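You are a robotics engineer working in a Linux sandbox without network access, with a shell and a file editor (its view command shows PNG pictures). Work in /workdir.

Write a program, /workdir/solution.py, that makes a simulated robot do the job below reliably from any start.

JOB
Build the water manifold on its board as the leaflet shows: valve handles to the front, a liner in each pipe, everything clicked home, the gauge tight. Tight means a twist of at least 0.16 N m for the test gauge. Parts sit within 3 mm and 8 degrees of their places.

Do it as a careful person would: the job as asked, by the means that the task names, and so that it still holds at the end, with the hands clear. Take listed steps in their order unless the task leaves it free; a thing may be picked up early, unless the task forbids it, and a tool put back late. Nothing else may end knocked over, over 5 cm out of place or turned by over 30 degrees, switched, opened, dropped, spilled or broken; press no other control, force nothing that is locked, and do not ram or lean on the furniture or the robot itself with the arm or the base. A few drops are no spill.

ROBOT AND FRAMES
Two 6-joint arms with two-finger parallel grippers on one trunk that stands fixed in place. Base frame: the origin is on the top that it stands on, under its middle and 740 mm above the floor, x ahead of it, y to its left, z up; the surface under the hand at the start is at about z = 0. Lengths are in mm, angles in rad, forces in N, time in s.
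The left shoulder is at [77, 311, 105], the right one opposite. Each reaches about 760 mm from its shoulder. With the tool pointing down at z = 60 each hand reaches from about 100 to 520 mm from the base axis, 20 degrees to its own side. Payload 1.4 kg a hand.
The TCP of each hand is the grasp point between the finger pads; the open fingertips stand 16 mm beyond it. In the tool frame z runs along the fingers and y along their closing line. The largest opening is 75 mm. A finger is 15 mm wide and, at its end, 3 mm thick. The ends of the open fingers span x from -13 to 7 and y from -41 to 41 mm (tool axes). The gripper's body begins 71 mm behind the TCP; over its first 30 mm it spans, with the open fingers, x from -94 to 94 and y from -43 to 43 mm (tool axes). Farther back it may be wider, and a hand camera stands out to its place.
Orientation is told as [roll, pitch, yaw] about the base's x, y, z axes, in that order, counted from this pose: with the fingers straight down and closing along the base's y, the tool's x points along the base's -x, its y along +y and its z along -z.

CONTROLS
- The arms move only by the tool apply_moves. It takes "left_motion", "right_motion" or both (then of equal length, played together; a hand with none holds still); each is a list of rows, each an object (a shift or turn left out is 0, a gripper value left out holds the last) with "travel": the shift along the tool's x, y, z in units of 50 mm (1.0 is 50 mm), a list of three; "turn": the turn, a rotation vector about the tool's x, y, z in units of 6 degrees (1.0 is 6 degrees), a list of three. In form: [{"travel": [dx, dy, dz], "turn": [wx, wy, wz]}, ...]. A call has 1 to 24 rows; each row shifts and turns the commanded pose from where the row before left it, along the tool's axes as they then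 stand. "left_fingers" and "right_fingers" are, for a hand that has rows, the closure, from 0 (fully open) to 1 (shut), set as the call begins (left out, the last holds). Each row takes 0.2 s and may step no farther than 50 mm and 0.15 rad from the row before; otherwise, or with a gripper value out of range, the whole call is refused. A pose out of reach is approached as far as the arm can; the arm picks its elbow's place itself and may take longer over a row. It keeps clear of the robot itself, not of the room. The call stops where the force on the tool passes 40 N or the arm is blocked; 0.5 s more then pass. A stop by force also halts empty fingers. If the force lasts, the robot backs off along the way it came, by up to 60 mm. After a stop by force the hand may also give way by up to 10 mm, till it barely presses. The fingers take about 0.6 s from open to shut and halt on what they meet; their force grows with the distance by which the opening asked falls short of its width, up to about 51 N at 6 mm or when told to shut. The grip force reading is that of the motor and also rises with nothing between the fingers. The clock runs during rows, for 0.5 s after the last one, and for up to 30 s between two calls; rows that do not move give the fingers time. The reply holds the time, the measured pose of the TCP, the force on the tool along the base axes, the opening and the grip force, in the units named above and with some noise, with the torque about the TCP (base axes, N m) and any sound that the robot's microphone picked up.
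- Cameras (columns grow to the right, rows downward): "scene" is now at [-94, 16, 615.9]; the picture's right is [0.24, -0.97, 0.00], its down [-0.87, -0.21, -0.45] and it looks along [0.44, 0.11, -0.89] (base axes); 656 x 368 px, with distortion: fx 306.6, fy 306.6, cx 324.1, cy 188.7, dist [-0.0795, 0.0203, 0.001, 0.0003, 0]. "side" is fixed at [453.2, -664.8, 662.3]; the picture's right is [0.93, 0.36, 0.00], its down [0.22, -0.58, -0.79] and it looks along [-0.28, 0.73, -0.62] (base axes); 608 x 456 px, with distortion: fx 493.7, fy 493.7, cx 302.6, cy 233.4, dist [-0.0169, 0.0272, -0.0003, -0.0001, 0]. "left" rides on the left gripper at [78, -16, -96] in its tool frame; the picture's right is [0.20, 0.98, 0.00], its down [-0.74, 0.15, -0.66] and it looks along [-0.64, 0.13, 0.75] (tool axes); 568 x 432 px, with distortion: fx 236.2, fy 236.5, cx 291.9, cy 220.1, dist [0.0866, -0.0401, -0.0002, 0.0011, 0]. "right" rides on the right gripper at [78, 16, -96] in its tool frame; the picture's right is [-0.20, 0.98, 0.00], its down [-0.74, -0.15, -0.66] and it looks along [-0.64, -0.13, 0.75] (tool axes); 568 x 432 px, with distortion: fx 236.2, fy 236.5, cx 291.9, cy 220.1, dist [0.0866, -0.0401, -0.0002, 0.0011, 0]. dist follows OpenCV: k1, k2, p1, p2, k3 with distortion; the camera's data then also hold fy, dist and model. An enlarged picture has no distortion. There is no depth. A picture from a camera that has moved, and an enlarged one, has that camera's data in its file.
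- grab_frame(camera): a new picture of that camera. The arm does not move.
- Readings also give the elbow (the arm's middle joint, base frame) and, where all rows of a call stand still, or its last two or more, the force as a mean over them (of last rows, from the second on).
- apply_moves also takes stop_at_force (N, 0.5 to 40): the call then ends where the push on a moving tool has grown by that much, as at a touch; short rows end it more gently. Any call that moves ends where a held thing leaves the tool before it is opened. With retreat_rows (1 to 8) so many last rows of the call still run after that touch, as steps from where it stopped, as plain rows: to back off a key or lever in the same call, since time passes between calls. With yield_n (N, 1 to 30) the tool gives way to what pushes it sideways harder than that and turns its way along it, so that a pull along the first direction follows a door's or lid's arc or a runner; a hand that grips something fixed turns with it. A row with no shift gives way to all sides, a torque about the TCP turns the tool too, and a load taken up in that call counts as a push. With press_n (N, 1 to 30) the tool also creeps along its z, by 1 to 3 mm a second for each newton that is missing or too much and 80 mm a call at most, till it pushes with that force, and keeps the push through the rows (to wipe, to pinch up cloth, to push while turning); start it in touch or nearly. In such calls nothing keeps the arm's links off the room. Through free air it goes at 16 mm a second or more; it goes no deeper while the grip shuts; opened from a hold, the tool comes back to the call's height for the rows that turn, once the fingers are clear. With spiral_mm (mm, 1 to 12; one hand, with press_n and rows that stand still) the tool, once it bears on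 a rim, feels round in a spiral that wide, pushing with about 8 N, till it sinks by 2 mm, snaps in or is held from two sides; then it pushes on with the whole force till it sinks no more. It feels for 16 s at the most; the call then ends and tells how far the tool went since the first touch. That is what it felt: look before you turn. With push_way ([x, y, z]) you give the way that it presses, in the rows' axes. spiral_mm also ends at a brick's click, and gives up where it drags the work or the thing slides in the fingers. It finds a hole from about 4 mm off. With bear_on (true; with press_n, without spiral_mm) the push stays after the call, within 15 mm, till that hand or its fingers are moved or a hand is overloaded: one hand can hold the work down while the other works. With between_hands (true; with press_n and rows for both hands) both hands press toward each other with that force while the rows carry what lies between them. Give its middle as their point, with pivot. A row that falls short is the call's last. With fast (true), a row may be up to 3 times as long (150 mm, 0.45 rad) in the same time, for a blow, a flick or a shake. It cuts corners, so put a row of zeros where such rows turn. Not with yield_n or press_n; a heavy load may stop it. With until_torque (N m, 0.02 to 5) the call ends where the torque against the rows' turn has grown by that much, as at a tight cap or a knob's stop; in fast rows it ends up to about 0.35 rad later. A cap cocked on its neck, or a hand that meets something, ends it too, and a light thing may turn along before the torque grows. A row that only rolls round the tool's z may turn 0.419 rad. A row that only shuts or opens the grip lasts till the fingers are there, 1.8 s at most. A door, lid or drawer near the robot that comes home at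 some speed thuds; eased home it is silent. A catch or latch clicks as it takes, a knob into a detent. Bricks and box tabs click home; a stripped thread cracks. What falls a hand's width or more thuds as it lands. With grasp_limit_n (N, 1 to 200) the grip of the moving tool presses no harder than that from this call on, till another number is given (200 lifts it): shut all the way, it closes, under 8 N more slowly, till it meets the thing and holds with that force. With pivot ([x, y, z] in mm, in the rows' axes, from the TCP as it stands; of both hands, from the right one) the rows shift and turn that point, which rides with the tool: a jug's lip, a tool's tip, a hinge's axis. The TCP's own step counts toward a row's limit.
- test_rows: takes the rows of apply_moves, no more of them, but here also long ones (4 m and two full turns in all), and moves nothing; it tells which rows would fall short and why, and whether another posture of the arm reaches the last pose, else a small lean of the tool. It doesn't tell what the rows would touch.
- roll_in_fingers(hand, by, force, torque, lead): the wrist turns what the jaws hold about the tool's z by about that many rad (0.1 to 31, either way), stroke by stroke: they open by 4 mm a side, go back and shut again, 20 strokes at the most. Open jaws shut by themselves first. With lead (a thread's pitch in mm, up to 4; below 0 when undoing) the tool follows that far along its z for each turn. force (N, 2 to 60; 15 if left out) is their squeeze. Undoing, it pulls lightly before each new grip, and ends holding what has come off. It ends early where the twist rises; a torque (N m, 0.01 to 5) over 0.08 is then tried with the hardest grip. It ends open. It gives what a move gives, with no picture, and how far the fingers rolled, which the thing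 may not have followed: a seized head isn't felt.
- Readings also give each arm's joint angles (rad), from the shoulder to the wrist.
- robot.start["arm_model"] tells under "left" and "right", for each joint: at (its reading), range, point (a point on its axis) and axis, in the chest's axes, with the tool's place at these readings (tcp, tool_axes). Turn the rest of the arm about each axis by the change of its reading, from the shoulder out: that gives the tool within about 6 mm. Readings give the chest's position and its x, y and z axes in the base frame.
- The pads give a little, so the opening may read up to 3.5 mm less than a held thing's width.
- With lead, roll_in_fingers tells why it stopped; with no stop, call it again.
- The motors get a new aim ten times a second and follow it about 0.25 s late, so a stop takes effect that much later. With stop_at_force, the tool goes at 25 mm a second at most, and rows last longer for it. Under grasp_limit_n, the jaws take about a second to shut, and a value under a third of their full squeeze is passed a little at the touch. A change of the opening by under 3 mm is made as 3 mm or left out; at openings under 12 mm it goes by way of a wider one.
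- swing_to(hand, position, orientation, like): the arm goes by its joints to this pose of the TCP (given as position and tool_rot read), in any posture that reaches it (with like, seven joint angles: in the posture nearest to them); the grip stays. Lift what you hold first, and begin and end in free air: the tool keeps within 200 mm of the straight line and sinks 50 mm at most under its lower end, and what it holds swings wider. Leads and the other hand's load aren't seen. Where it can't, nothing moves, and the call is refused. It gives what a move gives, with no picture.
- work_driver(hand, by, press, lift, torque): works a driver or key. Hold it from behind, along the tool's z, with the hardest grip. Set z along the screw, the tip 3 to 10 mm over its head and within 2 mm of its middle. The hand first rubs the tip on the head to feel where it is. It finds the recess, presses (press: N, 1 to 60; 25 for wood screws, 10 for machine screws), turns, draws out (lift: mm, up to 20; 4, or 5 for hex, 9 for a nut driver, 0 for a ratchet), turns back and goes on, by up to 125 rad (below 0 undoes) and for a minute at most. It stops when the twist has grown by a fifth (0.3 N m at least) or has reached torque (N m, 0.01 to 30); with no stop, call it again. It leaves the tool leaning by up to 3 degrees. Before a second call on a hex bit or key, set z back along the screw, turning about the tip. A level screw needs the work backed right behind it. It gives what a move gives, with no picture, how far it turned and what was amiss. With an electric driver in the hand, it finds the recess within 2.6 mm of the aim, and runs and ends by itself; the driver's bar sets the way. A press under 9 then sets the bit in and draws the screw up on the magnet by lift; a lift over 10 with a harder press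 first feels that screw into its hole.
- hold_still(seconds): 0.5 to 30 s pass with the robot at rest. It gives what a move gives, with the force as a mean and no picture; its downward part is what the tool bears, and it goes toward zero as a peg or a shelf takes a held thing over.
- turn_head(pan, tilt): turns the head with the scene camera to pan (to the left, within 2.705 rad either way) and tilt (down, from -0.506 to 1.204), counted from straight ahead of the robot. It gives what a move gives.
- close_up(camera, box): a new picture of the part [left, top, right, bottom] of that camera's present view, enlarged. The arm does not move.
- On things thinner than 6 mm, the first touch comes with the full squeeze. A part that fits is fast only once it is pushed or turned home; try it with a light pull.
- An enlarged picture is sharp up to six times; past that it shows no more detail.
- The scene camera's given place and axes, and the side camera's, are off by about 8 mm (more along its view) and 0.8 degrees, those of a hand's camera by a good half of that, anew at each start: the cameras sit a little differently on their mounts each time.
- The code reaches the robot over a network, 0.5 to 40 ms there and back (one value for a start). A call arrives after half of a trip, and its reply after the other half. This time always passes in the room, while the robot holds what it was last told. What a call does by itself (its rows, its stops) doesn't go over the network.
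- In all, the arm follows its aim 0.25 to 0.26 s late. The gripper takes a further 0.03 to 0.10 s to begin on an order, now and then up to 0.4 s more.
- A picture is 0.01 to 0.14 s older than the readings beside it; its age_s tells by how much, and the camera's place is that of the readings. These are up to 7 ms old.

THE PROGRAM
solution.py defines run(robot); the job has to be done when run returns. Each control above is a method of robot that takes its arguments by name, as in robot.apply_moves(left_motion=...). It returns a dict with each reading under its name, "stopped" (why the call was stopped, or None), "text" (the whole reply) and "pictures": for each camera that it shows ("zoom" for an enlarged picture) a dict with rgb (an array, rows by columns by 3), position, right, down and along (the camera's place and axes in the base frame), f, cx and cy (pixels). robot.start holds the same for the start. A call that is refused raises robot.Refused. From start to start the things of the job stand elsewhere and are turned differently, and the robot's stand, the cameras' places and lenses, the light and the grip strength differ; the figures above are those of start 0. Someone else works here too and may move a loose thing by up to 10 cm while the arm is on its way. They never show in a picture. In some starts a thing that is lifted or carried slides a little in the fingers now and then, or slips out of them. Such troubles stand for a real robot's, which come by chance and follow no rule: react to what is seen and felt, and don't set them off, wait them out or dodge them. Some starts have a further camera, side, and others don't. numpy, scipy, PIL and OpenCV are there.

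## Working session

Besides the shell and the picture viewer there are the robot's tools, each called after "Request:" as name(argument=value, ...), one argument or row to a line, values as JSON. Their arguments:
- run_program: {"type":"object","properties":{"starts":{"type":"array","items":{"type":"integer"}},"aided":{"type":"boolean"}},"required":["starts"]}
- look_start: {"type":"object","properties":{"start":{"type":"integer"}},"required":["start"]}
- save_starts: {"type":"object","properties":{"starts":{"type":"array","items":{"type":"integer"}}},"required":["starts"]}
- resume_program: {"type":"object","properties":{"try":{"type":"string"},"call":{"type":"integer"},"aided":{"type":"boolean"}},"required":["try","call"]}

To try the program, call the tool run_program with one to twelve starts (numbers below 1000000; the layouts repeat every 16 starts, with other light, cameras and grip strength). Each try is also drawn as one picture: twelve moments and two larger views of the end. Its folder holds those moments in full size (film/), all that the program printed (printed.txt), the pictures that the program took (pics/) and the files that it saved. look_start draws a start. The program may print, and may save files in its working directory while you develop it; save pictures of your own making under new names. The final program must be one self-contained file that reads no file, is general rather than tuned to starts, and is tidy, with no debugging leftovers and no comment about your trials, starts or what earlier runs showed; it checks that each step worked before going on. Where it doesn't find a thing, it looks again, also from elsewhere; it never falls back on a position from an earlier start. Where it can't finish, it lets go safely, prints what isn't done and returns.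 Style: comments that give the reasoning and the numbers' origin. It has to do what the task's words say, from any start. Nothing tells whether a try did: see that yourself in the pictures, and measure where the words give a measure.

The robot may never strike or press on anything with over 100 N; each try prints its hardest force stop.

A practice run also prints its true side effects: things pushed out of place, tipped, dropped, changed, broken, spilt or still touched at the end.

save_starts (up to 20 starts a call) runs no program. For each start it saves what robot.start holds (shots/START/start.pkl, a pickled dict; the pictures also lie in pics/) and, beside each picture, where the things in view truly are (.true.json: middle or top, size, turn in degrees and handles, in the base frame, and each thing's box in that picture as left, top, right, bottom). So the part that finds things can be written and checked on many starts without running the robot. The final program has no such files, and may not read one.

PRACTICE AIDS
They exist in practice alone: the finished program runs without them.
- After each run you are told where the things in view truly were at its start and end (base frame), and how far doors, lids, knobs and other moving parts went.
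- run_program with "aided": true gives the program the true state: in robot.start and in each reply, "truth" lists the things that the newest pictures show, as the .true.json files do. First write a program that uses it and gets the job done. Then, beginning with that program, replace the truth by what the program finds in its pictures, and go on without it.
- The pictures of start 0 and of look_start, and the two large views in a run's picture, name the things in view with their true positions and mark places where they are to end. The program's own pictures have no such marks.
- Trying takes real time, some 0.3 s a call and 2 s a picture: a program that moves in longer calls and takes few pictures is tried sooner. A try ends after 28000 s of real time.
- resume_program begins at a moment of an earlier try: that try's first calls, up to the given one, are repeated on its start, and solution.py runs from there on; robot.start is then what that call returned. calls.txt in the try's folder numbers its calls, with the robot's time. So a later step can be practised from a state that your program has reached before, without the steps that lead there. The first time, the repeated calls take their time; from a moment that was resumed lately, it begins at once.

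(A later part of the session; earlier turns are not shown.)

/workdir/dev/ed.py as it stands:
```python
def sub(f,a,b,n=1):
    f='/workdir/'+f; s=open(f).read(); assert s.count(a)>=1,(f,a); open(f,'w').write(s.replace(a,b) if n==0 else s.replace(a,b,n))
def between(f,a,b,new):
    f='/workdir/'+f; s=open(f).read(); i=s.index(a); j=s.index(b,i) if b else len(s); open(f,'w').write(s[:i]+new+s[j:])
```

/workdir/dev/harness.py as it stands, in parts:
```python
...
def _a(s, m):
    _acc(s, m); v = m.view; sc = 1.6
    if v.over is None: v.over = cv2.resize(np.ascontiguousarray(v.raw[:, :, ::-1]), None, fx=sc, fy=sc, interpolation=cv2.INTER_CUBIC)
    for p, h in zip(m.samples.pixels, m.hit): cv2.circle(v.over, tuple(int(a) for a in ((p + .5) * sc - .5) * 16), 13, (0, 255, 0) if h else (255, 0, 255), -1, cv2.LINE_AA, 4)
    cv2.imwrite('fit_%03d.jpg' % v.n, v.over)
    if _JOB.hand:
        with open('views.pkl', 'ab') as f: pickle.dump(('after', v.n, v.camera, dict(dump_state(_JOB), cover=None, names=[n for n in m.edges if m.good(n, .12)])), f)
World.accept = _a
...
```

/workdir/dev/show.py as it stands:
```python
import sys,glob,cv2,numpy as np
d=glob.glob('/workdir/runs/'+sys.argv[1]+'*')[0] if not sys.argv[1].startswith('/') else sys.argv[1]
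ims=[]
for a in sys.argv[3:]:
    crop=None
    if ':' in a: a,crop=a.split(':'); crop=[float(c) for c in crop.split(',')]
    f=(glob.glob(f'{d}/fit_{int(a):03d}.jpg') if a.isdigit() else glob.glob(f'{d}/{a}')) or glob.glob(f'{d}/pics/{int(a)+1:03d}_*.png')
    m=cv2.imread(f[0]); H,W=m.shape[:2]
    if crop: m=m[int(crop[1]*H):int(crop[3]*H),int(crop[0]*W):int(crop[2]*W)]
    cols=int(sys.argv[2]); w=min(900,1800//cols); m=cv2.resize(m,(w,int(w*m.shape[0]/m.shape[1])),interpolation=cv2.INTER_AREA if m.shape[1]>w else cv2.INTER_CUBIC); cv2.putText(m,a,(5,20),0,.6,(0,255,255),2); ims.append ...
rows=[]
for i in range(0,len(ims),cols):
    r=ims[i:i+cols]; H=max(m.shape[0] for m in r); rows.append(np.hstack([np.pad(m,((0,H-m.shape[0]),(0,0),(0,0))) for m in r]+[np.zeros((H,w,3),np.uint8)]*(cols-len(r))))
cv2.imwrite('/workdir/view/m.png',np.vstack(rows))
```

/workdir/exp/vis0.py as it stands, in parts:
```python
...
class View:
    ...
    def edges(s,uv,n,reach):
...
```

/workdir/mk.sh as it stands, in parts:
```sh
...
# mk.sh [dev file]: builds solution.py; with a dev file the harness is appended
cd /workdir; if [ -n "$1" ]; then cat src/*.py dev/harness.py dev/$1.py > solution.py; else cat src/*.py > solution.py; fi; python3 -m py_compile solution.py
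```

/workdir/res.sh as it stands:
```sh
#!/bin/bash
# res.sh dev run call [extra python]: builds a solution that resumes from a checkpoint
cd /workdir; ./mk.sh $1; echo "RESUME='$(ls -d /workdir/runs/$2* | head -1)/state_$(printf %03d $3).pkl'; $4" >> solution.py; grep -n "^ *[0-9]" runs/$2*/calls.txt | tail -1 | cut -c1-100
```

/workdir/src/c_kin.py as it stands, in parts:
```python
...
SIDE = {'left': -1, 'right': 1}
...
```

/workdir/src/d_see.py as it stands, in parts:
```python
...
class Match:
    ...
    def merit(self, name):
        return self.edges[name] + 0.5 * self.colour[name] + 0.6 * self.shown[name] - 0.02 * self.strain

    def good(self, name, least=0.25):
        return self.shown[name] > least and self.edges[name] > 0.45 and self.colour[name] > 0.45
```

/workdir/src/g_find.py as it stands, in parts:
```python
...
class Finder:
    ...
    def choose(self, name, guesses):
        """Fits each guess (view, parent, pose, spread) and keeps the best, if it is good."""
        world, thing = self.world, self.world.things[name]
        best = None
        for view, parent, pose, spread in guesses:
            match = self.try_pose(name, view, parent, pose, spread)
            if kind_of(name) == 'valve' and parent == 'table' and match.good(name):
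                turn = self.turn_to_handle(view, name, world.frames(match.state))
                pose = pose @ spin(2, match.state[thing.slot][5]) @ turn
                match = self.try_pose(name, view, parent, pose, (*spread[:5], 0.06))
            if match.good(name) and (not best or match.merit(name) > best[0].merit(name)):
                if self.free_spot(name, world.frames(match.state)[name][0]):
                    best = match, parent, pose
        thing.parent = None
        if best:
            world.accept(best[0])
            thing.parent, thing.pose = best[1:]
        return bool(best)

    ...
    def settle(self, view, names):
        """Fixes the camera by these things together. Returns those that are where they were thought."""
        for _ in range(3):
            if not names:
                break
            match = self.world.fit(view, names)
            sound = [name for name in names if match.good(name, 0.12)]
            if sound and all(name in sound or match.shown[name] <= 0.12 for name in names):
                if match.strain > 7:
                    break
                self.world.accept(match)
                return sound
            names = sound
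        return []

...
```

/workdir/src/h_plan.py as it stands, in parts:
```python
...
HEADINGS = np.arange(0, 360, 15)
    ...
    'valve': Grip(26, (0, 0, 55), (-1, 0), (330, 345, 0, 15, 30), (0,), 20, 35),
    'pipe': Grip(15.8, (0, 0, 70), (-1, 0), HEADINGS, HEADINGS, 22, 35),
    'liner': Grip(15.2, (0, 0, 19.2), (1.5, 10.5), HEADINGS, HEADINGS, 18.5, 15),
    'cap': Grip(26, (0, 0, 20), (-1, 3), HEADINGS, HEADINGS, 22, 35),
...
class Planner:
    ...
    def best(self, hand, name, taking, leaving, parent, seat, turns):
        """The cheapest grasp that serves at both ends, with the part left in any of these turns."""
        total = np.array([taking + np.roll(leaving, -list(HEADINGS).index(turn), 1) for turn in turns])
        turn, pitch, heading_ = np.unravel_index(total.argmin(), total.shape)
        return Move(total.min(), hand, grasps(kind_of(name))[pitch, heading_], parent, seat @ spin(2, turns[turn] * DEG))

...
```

```bash
cd /workdir; cat runs/020_start0/out.txt | cut -c1-200 | grep -v " fit .*board" | awk '/orange valve done/{f=1} f||/DONE|plan/' | sed 's/ est .*//'
```

```text
256  389 plan white valve left 0.58 pitch 0 bar true@0 [277.0, 471.0, 33.0] yaw -81.0 tilt 0 z [0.0, 66.0]
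258  393 plan white valve left 0.58 pitch 0 bar true@258 [277.0, 471.0, 33.0] yaw -81.0 tilt 0 z [0.0, 66.0]
287  425 DONE white valve off [ 0.2 -0.1  0.2  7.1  7.  -2.6] true@287 [249.0, 85.0, 94.0] yaw -91.0 tilt 1 z [61.0, 128.0]
287  425 plan orange valve left 0.86 pitch 0 bar true@287 [161.0, 371.0, 33.0] yaw -114.0 tilt 0 z [0.0, 66.0]
289  429 plan orange valve left 0.86 pitch 0 bar true@289 [161.0, 371.0, 33.0] yaw -114.0 tilt 0 z [0.0, 66.0]
324  467 DONE orange valve off [ 0.1 -0.2  0.1  5.5  7.3  9.1] true@324 [249.0, 29.0, 94.0] yaw -89.0 tilt 1 z [61.0, 127.0]
324  467 == checkpoint orange valve done
324  467 plan red pipe left 3.23 pitch 40 red valve true@324 [360.0, -169.0, 48.0] yaw -90.0 tilt 0 z [6.0, 90.0]
326  472    fit left strain 3.2 pipe rack 39/82/92; liner rack 40/64/65; red pipe 77/85/59; blue pipe 48/81/45; white pipe 63/70/76; white cap 21/93/87; orange pipe 59/88/75
326  472 plan red pipe left 3.24 pitch 40 red valve true@326 [360.0, -169.0, 48.0] yaw -90.0 tilt 0 z [6.0, 90.0]
333  479    fit left strain 1.9 red pipe 68/85/66
333  479 picked red pipe width 14.5
333  479 == checkpoint red pipe picked
335  483    fit left strain 2.3 pipe rack 60/86/93; liner rack 67/90/82; gauge 16/89/75; second clamp 38/75/55; red valve 67/89/70; blue valve 83/91/85; blue pipe 77/75/53; white valve 97/80/91; white
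335  483    fit left strain 0.9 red pipe 67/82/73
335  483 sight off [ -0.9  -1.3  52.    7.9  -0.7 -13.2] true@335 [254.0, 195.0, 199.0] yaw -45.0 tilt 1 z [157.0, 241.0]
338  485    fit left strain 1.2 red pipe 66/90/73
338  485 sight off [ 0.1  0.2 27.7 11.4 10.1 -1.6] true@338 [254.0, 197.0, 174.0] yaw -45.0 tilt 2 z [132.0, 216.0]
344  490    fit left strain 0.8 red pipe 52/90/77
344  490 sight off [ 0.2  0.8 14.5 11.7  1.1  0.3] true@344 [253.0, 198.0, 161.0] yaw -45.0 tilt 3 z [119.0, 204.0]
346  493 lowered off [ -0.6  -0.    8.7 -16.8  -2.4  -2.7]
347  494   push [-2.2, -0.9, 11.5] [0.21, 0.41, 0.04] [-1.6  0.5  5.8] true@347 [253.0, 198.0, 156.0] yaw -45.0 tilt 4 z [114.0, 199.0]
348  495   push [-1.4, 1.1, 15.7] [0.1, 0.44, -0.04] [-3.3 -0.3  5.3] true@348 [253.0, 198.0, 156.0] yaw -45.0 tilt 4 z [114.0, 199.0]
349  496   push [0.4, 1.9, 19.2] [0.13, 0.54, -0.09] [-6.6 -1.1  1.8] true@349 [253.0, 198.0, 156.0] yaw -45.0 tilt 4 z [113.0, 199.0]
350  497 >> apply_moves heard: snap
350  497   push [0.8, -0.4, 16.9] [-0.01, 0.37, -0.04] [-7.5 -2.1 -6.1] true@350 [252.0, 198.0, 148.0] yaw -45.0 tilt 2 z [106.0, 191.0]
351  498   push [-0.9, -0.4, 1.5] [0.14, 0.25, -0.01] [-1.   0.4  1. ] true@351 [252.0, 198.0, 148.0] yaw -45.0 tilt 2 z [106.0, 191.0]
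351  498 pressed True
356  503    fit left strain 1.6 pipe rack 49/84/94; liner rack 62/90/74; gauge 23/92/93; second clamp 40/81/61; red valve 61/57/67; red pipe 75/73/76; blue valve 89/86/85; blue pipe 77/76/50; white va
356  503 DONE red pipe off [ 0.1  0.1  0.4 -3.5  0.8  0. ] true@356 [253.0, 198.0, 148.0] yaw -45.0 tilt 1 z [106.0, 191.0]
356  503 == checkpoint red pipe done
356  503 plan blue pipe right 5.17 pitch 45 blue valve true@356 [360.0, -253.0, 48.0] yaw -90.0 tilt 0 z [6.0, 90.0]
361  521    fit right strain 2.1 pipe rack 52/97/96; blue pipe 77/76/67; white pipe 77/80/85; orange pipe 77/82/58
361  521 plan blue pipe right 2.13 pitch 30 blue valve true@361 [360.0, -253.0, 48.0] yaw -90.0 tilt 0 z [6.0, 90.0]
368  529    fit right strain 1.7 blue pipe 65/90/80
368  529 picked blue pipe width 14.5
368  529 == checkpoint blue pipe picked
370  534    fit right strain 0.8 blue pipe 65/80/67
370  534 sight off [   0.4    0.3   54.3   40.1 -105.7    4.5] true@370 [252.0, 136.0, 202.0] yaw -44.0 tilt 7 z [159.0, 244.0]
372  535    fit right strain 0.6 blue pipe 65/77/71
372  535 sight off [-1.3  0.4 27.3 -3.5  1.1 -4.3] true@372 [253.0, 139.0, 175.0] yaw -45.0 tilt 1 z [133.0, 217.0]
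376  539    fit right strain 0.3 blue pipe 54/78/79
376  539 sight off [ -0.2   2.4  21.3   6.  -12.9   6.7] true@376 [252.0, 140.0, 169.0] yaw -44.0 tilt 2 z [127.0, 212.0]
379  541    fit right strain 0.4 blue pipe 65/77/71
379  541 sight off [-0.4 -0.2 29.1  2.3  3.8  0.2] true@379 [254.0, 139.0, 177.0] yaw -44.0 tilt 1 z [135.0, 219.0]
384  545    fit right strain 0.4 blue pipe 49/82/76
384  545 sight off [ 1.2 -0.3 13.8  2.5 -1.4 -1.2] true@384 [255.0, 140.0, 162.0] yaw -44.0 tilt 2 z [120.0, 204.0]
387  549 lowered off [  1.6   0.1   1.4   1.5 -13.    1.7]
388  550   push [-3.6, -8.5, -1.0] [0.04, -0.01, -0.08] [1.6 0.2 0.2] true@388 [254.0, 140.0, 149.0] yaw -44.0 tilt 2 z [107.0, 192.0]
389  551   push [-1.6, -3.3, 6.5] [0.03, -0.01, 0.01] [ 1.1 -0.1 -0.9] true@389 [254.0, 140.0, 149.0] yaw -44.0 tilt 2 z [107.0, 192.0]
390  552   push [0.8, 4.8, 15.6] [-0.11, 0.08, 0.04] [-0.1 -0.9 -1.8] true@390 [254.0, 140.0, 149.0] yaw -44.0 tilt 2 z [107.0, 192.0]
391  553   push [1.3, 1.3, 18.4] [-0.03, 0.08, 0.07] [-1.9 -1.  -3.4] true@391 [254.0, 140.0, 149.0] yaw -44.0 tilt 2 z [107.0, 191.0]
392  554   push [-1.0, -4.9, 18.5] [0.18, 0.04, 0.09] [-2.5 -1.3 -8.5] true@392 [254.0, 140.0, 149.0] yaw -44.0 tilt 2 z [107.0, 191.0]
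393  555 >> apply_moves heard: snap
393  555   push [0.7, -0.4, 23.5] [-0.07, 0.18, 0.02] [ -2.1  -1.8 -12.5] true@393 [254.0, 140.0, 148.0] yaw -44.0 tilt 1 z [106.0, 190.0]
394  556   push [2.3, 6.6, 5.1] [-0.15, 0.06, -0.05] [1.6 1.2 0.3] true@394 [254.0, 140.0, 148.0] yaw -44.0 tilt 1 z [106.0, 191.0]
394  556 pressed True
399  560 DONE blue pipe off [ 0.1 -0.1 -0.9 -0.6  4.   0. ] true@399 [255.0, 140.0, 148.0] yaw -44.0 tilt 1 z [106.0, 190.0]
399  560 == checkpoint blue pipe done
399  560 plan white pipe right 1.09 pitch 25 white valve true@399 [360.0, -127.0, 48.0] yaw -90.0 tilt 0 z [6.0, 90.0]
401  564 plan white pipe right 1.08 pitch 25 white valve true@401 [360.0, -127.0, 48.0] yaw -90.0 tilt 0 z [6.0, 90.0]
408  572    fit right strain 0.7 white pipe 62/82/77
408  572 picked white pipe width 14.8
408  572 == checkpoint white pipe picked
410  575    fit right strain 0.6 white pipe 62/82/21
410  575    fit right strain 0.5 white pipe 62/83/21
410  575    fit right strain 0.6 white pipe 62/82/21
410  575    fit right strain 1.9 white pipe 63/85/20
410  575    fit right strain 2.3 white pipe 90/46/28
410  575 Traceback (most recent call last):
  File "solution.py", line 2009, in run
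    for st in todo: _NAME[0]=st[0]; after(job,st[0],job.fit(*st))
                                                    ~~~~~~~^^^^^
  File "solution.py", line 1878, in fit
    self.enter(name, move)
    ~~~~~~~~~~^^^^^^^^^^^^
  File "solution.py", line 1786, in enter
    self.bring(name, move, mouth)
    ~~~~~~~~~~^^^^^^^^^^^^^^^^^^^
  File "solution.py", line 1781, in bring
    self.sight(name)
    ~~~~~~~~~~^^^^^^
  File "solution.py", line 1979, in g
    r=f(s,*a,**k); after(r,*a); return r
  File "solution.py", line 1774, in sight
    raise Trouble(f'the {name} or its seat cannot be made out')
<run_path>.Trouble: the white pipe or its seat cannot be made out
```

```bash
cd /workdir; python3 dev/show.py 020 3 335:0.2,0.0,0.85,0.8 372:0.2,0.0,0.85,0.8 376:0.2,0.0,0.85,0.8 399:0.2,0.0,0.85,0.8 401:0.2,0.0,0.85,0.8 410:0.2,0.0,0.85,0.8
```

```text
(no output)
```

View /workdir/view/m.png

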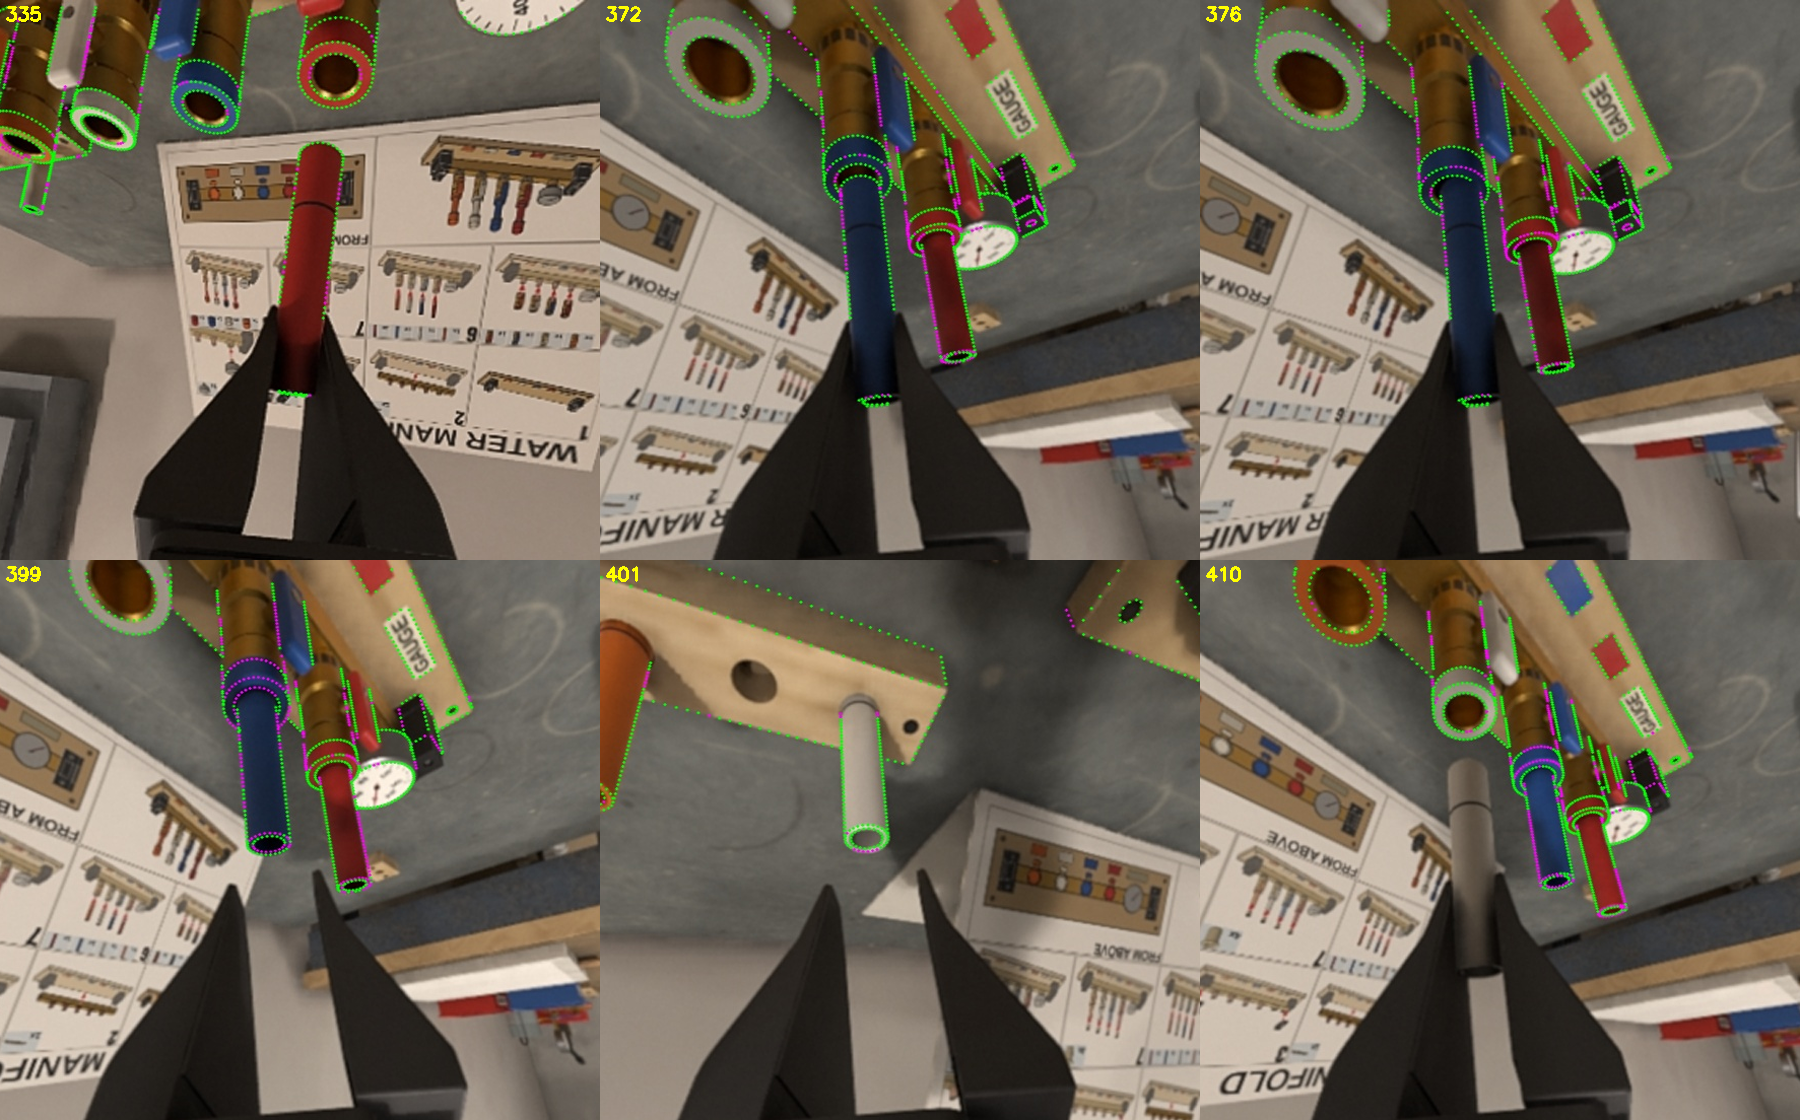

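```bash
cd /workdir; export OMP_NUM_THREADS=1; python3 - <<'E'
exec(open('/workdir/dev/ed.py').read())
between('src/d_see.py',"    def good(self, name, least=0.25):",None,'''    def good(self, name):
        """Whether a thing that was searched for is there."""
        return self.shown[name] > 0.25 and self.edges[name] > 0.45 and self.colour[name] > 0.45

    def sound(self, name):
        """Whether a thing is where it was expected. In a shadow its edges may make up for its colour."""
        return self.shown[name] > 0.12 and self.edges[name] + 0.5 * min(self.colour[name], 0.55) > 0.72
''')
sub('src/g_find.py',"if match.good(name, 0.12)]","if match.sound(name)]")
sub('src/g_find.py',"""            if match.good(name) and (not best or match.merit(name) > best[0].merit(name)):""","""            there = match.good(name) or (parent in SIDE and match.sound(name))
            if there and (not best or match.merit(name) > best[0].merit(name)):""")
sub('dev/harness.py',"m.good(n, .12)","m.sound(n)")
sub('src/h_plan.py',"HEADINGS, HEADINGS, 22, 35),\n    'liner'","HEADINGS, HEADINGS, 21, 35),\n    'liner'")
E
./res.sh x4 020 408 "LAST=20"
```

```text
410:410 574.8 s grab_frame
```

Request:
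resume_program(
  try="020_start0",
  call=408,
  aided=true,
)

```text
start 0: the program ran to its end; ended at 659 s after 82 calls; force stops 0; side effects: none; picture: runs/021_start0/film.png
truly, at the start (base frame, mm): brass manifold bar middle [364.0, 159.0, 26.0], turned -93.0 degrees; pipe liner middle [285.0, -127.0, 18.0], turned -90.0 degrees; pipe liner middle [285.0, -169.0, 18.0], turned -90.0 degrees; pipe liner middle [285.0, -211.0, 18.0], turned -90.0 degrees; pipe liner middle [285.0, -253.0, 18.0], turned -90.0 degrees; saddle clamp middle [401.0, 497.0, 9.0], turned -92.0 degrees; saddle clamp middle [385.0, 432.0, 9.0], turned -81.0 degrees; test gauge middle [390.0, 565.0, 31.0], turned -90.0 degrees; red ball valve middle [264.0, 380.0, 33.0], turned -116.0 degrees; blue ball valve middle [109.0, 454.0, 33.0], turned -70.0 degrees; white ball valve middle [277.0, 471.0, 33.0], turned -81.0 degrees; orange ball valve middle [161.0, 371.0, 33.0], turned -114.0 degrees; red pipe length middle [360.0, -169.0, 48.0], turned -90.0 degrees; blue pipe length middle [360.0, -253.0, 48.0], turned -90.0 degrees; white pipe length middle [360.0, -127.0, 48.0], turned -90.0 degrees; orange pipe length middle [360.0, -211.0, 48.0], turned -90.0 degrees
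truly, at the end (base frame, mm): brass manifold bar middle [255.0, 145.0, 56.0], turned -90.0 degrees; pipe liner middle [285.0, -127.0, 18.0], turned -90.0 degrees; pipe liner middle [285.0, -169.0, 18.0], turned -90.0 degrees; pipe liner middle [285.0, -211.0, 18.0], turned -90.0 degrees; pipe liner middle [285.0, -253.0, 18.0], turned -90.0 degrees; saddle clamp middle [255.0, 308.0, 65.0], turned -90.0 degrees; saddle clamp middle [255.0, -18.0, 65.0], turned -90.0 degrees; test gauge middle [255.0, 257.0, 81.0], turned -166.0 degrees; red ball valve middle [249.0, 197.0, 94.0], turned -91.0 degrees; blue ball valve middle [249.0, 141.0, 94.0], turned -89.0 degrees; white ball valve middle [249.0, 85.0, 94.0], turned -91.0 degrees; orange ball valve middle [249.0, 29.0, 94.0], turned -89.0 degrees; red pipe length middle [254.0, 197.0, 148.0], turned -45.0 degrees; blue pipe length middle [255.0, 141.0, 148.0], turned -44.0 degrees; white pipe length middle [255.0, 84.0, 148.0], turned -60.0 degrees; orange pipe length middle [256.0, 30.0, 148.0], turned -44.0 degrees
```

```bash
cd /workdir; cat runs/021_start0/out.txt | cut -c1-200 | grep -v " fit " | sed 's/ est .*//' | grep -v '^ *\(File\|~\|r=f\|\^\)'
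```

```text
410  575 sight off [  1.5  -0.1  51.3  41.7 -56.4  -3.7] true@410 [257.0, 84.0, 197.0] yaw -60.0 tilt 3 z [155.0, 240.0]
413  578 sight off [ -5.1  -1.2  26.5 -30.9  67.1   2.6] true@413 [255.0, 86.0, 173.0] yaw -60.0 tilt 2 z [131.0, 215.0]
421  585 sight off [-0.6 -0.9 22.1  6.6 -0.5 -1.8] true@421 [258.0, 86.0, 169.0] yaw -60.0 tilt 4 z [126.0, 212.0]
423  586 sight off [  6.    2.3  24.2  21.6 -60.8   0.9] true@423 [258.0, 87.0, 171.0] yaw -60.0 tilt 4 z [128.0, 214.0]
429  592 sight off [ -4.3  -2.   11.9 -23.9  47.7   1. ] true@429 [256.0, 85.0, 159.0] yaw -60.0 tilt 1 z [117.0, 201.0]
431  594 lowered off [-2.8 -1.2  2.5 -1.   8.4 -2.2]
432  595   push [-1.6, -4.8, 2.1] [-0.02, -0.02, 0.02] [-2.9 -1.7  1.8] true@432 [255.0, 84.0, 150.0] yaw -60.0 tilt 2 z [107.0, 192.0]
433  597   push [-3.5, -5.9, 6.9] [-0.01, -0.03, -0.01] [-2.3 -2.9  0.6] true@433 [255.0, 84.0, 149.0] yaw -60.0 tilt 2 z [107.0, 192.0]
434  598   push [-0.3, -0.5, 14.5] [-0.06, 0.09, -0.03] [-2.4 -3.3 -0.4] true@434 [255.0, 84.0, 149.0] yaw -60.0 tilt 2 z [107.0, 192.0]
435  598 >> apply_moves heard: snap
435  598   push [-0.5, -1.9, 18.6] [-0.33, 0.08, -0.09] [-4.3 -4.7 -2.4] true@435 [255.0, 83.0, 148.0] yaw -60.0 tilt 2 z [106.0, 191.0]
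436  600   push [0.1, 2.9, 3.7] [-0.31, 0.07, 0.01] [-1.2 -3.   1.3] true@436 [255.0, 83.0, 148.0] yaw -60.0 tilt 2 z [106.0, 191.0]
436  600 pressed True
441  604 DONE white pipe off [-0.1 -0.2  0.8  5.4 -6.2 -0. ] true@441 [255.0, 84.0, 148.0] yaw -60.0 tilt 1 z [106.0, 191.0]
441  604 == checkpoint white pipe done
441  604 plan orange pipe right 0.80 pitch 20 orange valve true@441 [360.0, -211.0, 48.0] yaw -90.0 tilt 0 z [6.0, 90.0]
443  608 plan orange pipe right 0.80 pitch 20 orange valve true@443 [360.0, -211.0, 48.0] yaw -90.0 tilt 0 z [6.0, 90.0]
450  616 picked orange pipe width 14.5
450  616 == checkpoint orange pipe picked
452  619 sight off [  1.4  -2.3  51.2  20.5 -67.9  -9.5] true@452 [257.0, 25.0, 199.0] yaw -45.0 tilt 4 z [156.0, 241.0]
455  621 sight off [  0.4   1.3  27.9   8.5 -29.1  -2.8] true@455 [255.0, 30.0, 175.0] yaw -44.0 tilt 1 z [133.0, 218.0]
459  625 sight off [ 0.1  0.  12.3 -0.1  4.7  0.7] true@459 [256.0, 30.0, 160.0] yaw -44.0 tilt 2 z [118.0, 202.0]
462  630 lowered off [ 0.9 -0.4  1.9  3.2 -9.7 -2.5]
463  631   push [-0.6, -1.8, 3.8] [0.02, 0.02, 0.03] [-0.2 -0.1  0.9] true@463 [256.0, 30.0, 149.0] yaw -44.0 tilt 1 z [107.0, 192.0]
464  632   push [0.2, 1.0, 11.4] [-0.04, -0.01, 0.02] [-0.1  0.   0.2] true@464 [256.0, 30.0, 149.0] yaw -44.0 tilt 2 z [107.0, 192.0]
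465  633   push [-1.3, -2.7, 11.9] [0.06, 0.04, 0.03] [-0.2 -0.2 -0.5] true@465 [256.0, 30.0, 149.0] yaw -44.0 tilt 2 z [107.0, 192.0]
466  634   push [-1.9, -2.2, 16.9] [-0.03, -0.02, 0.0] [-0.4 -0.8 -1.4] true@466 [256.0, 30.0, 149.0] yaw -44.0 tilt 2 z [107.0, 191.0]
467  635   push [-0.4, -1.9, 21.1] [0.05, 0.05, 0.0] [-2.2 -1.6 -2.9] true@467 [256.0, 30.0, 149.0] yaw -44.0 tilt 2 z [107.0, 191.0]
468  636 >> apply_moves heard: snap
468  636   push [-1.8, -1.6, 22.7] [0.32, -0.11, 0.02] [-1.9 -1.5 -8.4] true@468 [256.0, 30.0, 148.0] yaw -44.0 tilt 2 z [106.0, 190.0]
469  637   push [-1.7, -4.2, -1.9] [0.12, -0.09, 0.01] [0.2 1.1 0.2] true@469 [256.0, 30.0, 148.0] yaw -44.0 tilt 2 z [106.0, 191.0]
469  637 pressed True
474  641 DONE orange pipe off [-0.  -0.   1.2 -8.1 -4.   0. ] true@474 [256.0, 30.0, 148.0] yaw -44.0 tilt 1 z [106.0, 190.0]
474  641 == checkpoint orange pipe done
474  641 plan red liner right 4.58 pitch 45 red pipe true@474 [285.0, -127.0, 18.0] yaw -90.0 tilt 0 z [8.0, 28.0]
476  645 plan red liner right 4.57 pitch 45 red pipe true@476 [285.0, -127.0, 18.0] yaw -90.0 tilt 0 z [8.0, 28.0]
478  647 plan red liner right 4.57 pitch 45 red pipe true@478 [285.0, -127.0, 18.0] yaw -90.0 tilt 0 z [8.0, 28.0]
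480  649 plan red liner right 4.57 pitch 45 red pipe true@480 [285.0, -127.0, 18.0] yaw -90.0 tilt 0 z [8.0, 28.0]
482  651 plan red liner right 4.57 pitch 45 red pipe true@482 [285.0, -127.0, 18.0] yaw -90.0 tilt 0 z [8.0, 28.0]
484  653 plan red liner right 4.57 pitch 45 red pipe true@484 [285.0, -127.0, 18.0] yaw -90.0 tilt 0 z [8.0, 28.0]
486  655 plan red liner right 4.56 pitch 45 red pipe true@486 [285.0, -127.0, 18.0] yaw -90.0 tilt 0 z [8.0, 28.0]
488  657 plan red liner right 4.56 pitch 45 red pipe true@488 [285.0, -127.0, 18.0] yaw -90.0 tilt 0 z [8.0, 28.0]
490  659 Traceback (most recent call last):
    for st in todo: _NAME[0]=st[0]; after(job,st[0],job.fit(*st))
    move = self.pick(name, parent, seat)
    move, above = self.approach(name, parent, seat)
    raise Trouble(f'the {name} cannot be made out')
<run_path>.Trouble: the red liner cannot be made out
```

```bash
cd /workdir; grep -E "^(413|421|423|429|476) " runs/021_start0/out.txt | grep fit | cut -c1-400; python3 dev/show.py 021 3 413:0.3,0.1,0.8,0.8 421:0.3,0.1,0.8,0.8 423:0.3,0.1,0.8,0.8 429:0.3,0.1,0.8,0.8 476:0.3,0.1,0.8,0.8 476
```

```text
413  578    fit right strain 1.9 board 35/87/97; bar 27/82/62; gauge 50/85/96; first clamp 44/53/92; red valve 84/77/65; red pipe 75/62/63; blue valve 90/67/69; blue pipe 74/47/69; white valve 88/84/74; orange valve 76/83/87
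413  578    fit right strain 0.8 white pipe 62/76/21
413  578    fit right strain 1.0 white pipe 63/82/23
413  578    fit right strain 1.7 white pipe 68/55/24
413  578    fit right strain 2.2 white pipe 68/54/28
413  578    fit right strain 2.3 white pipe 72/59/31
421  585    fit right strain 1.2 board 33/86/97; bar 26/83/50; gauge 50/91/96; first clamp 44/58/93; red valve 83/81/68; red pipe 75/58/62; blue valve 90/60/67; blue pipe 74/64/68; white valve 89/86/77; orange valve 71/88/78
421  585    fit right strain 1.0 white pipe 64/75/23
421  585    fit right strain 0.4 white pipe 64/75/23
421  585    fit right strain 2.0 white pipe 65/76/21
421  585    fit right strain 0.6 white pipe 55/55/28
421  585    fit right strain 2.6 white pipe 64/76/23
423  586    fit right strain 1.2 board 32/86/97; bar 27/82/41; gauge 49/85/95; first clamp 44/47/91; red valve 83/75/67; red pipe 75/67/63; blue valve 90/57/69; blue pipe 74/56/71; white valve 88/91/79; orange valve 69/87/76
423  586    fit right strain 2.0 white pipe 66/70/18
423  586    fit right strain 1.6 white pipe 61/78/30
423  586    fit right strain 1.7 white pipe 61/79/30
423  586    fit right strain 1.3 white pipe 60/57/27
423  586    fit right strain 2.4 white pipe 64/59/25
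429  592    fit right strain 1.1 board 35/88/94; bar 28/83/59; gauge 51/86/94; first clamp 44/53/93; red valve 83/80/62; red pipe 75/58/62; blue valve 90/60/65; blue pipe 60/70/72; white valve 88/84/76; orange valve 88/79/85
429  592    fit right strain 1.0 white pipe 46/80/41
429  592    fit right strain 0.9 white pipe 47/80/36
429  592    fit right strain 2.0 white pipe 47/74/36
429  592    fit right strain 3.1 white pipe 52/75/32
429  592    fit right strain 1.2 white pipe 48/80/35
476  645    fit right strain 4.6 board 59/78/90; bar 38/72/77; pipe rack 69/97/92; liner rack 40/77/83; second clamp 100/84/73; red valve 45/57/49; red pipe 33/34/37; red liner 74/28/23; blue valve 47/22/62; blue pipe 35/93/66; blue liner 75/25/39; white valve 50/60/70; white pipe 65/65/89; white liner 73/20/33; orange valve 95/57/70; orange pipe 53/97/61
476  645    fit right strain 2.4 board 59/79/90; bar 38/73/77; pipe rack 69/97/93; liner rack 41/77/83; second clamp 100/86/73; red valve 45/54/49; blue pipe 35/91/66; white valve 50/65/70; white pipe 65/75/89; orange valve 95/55/70; orange pipe 53/97/61
```

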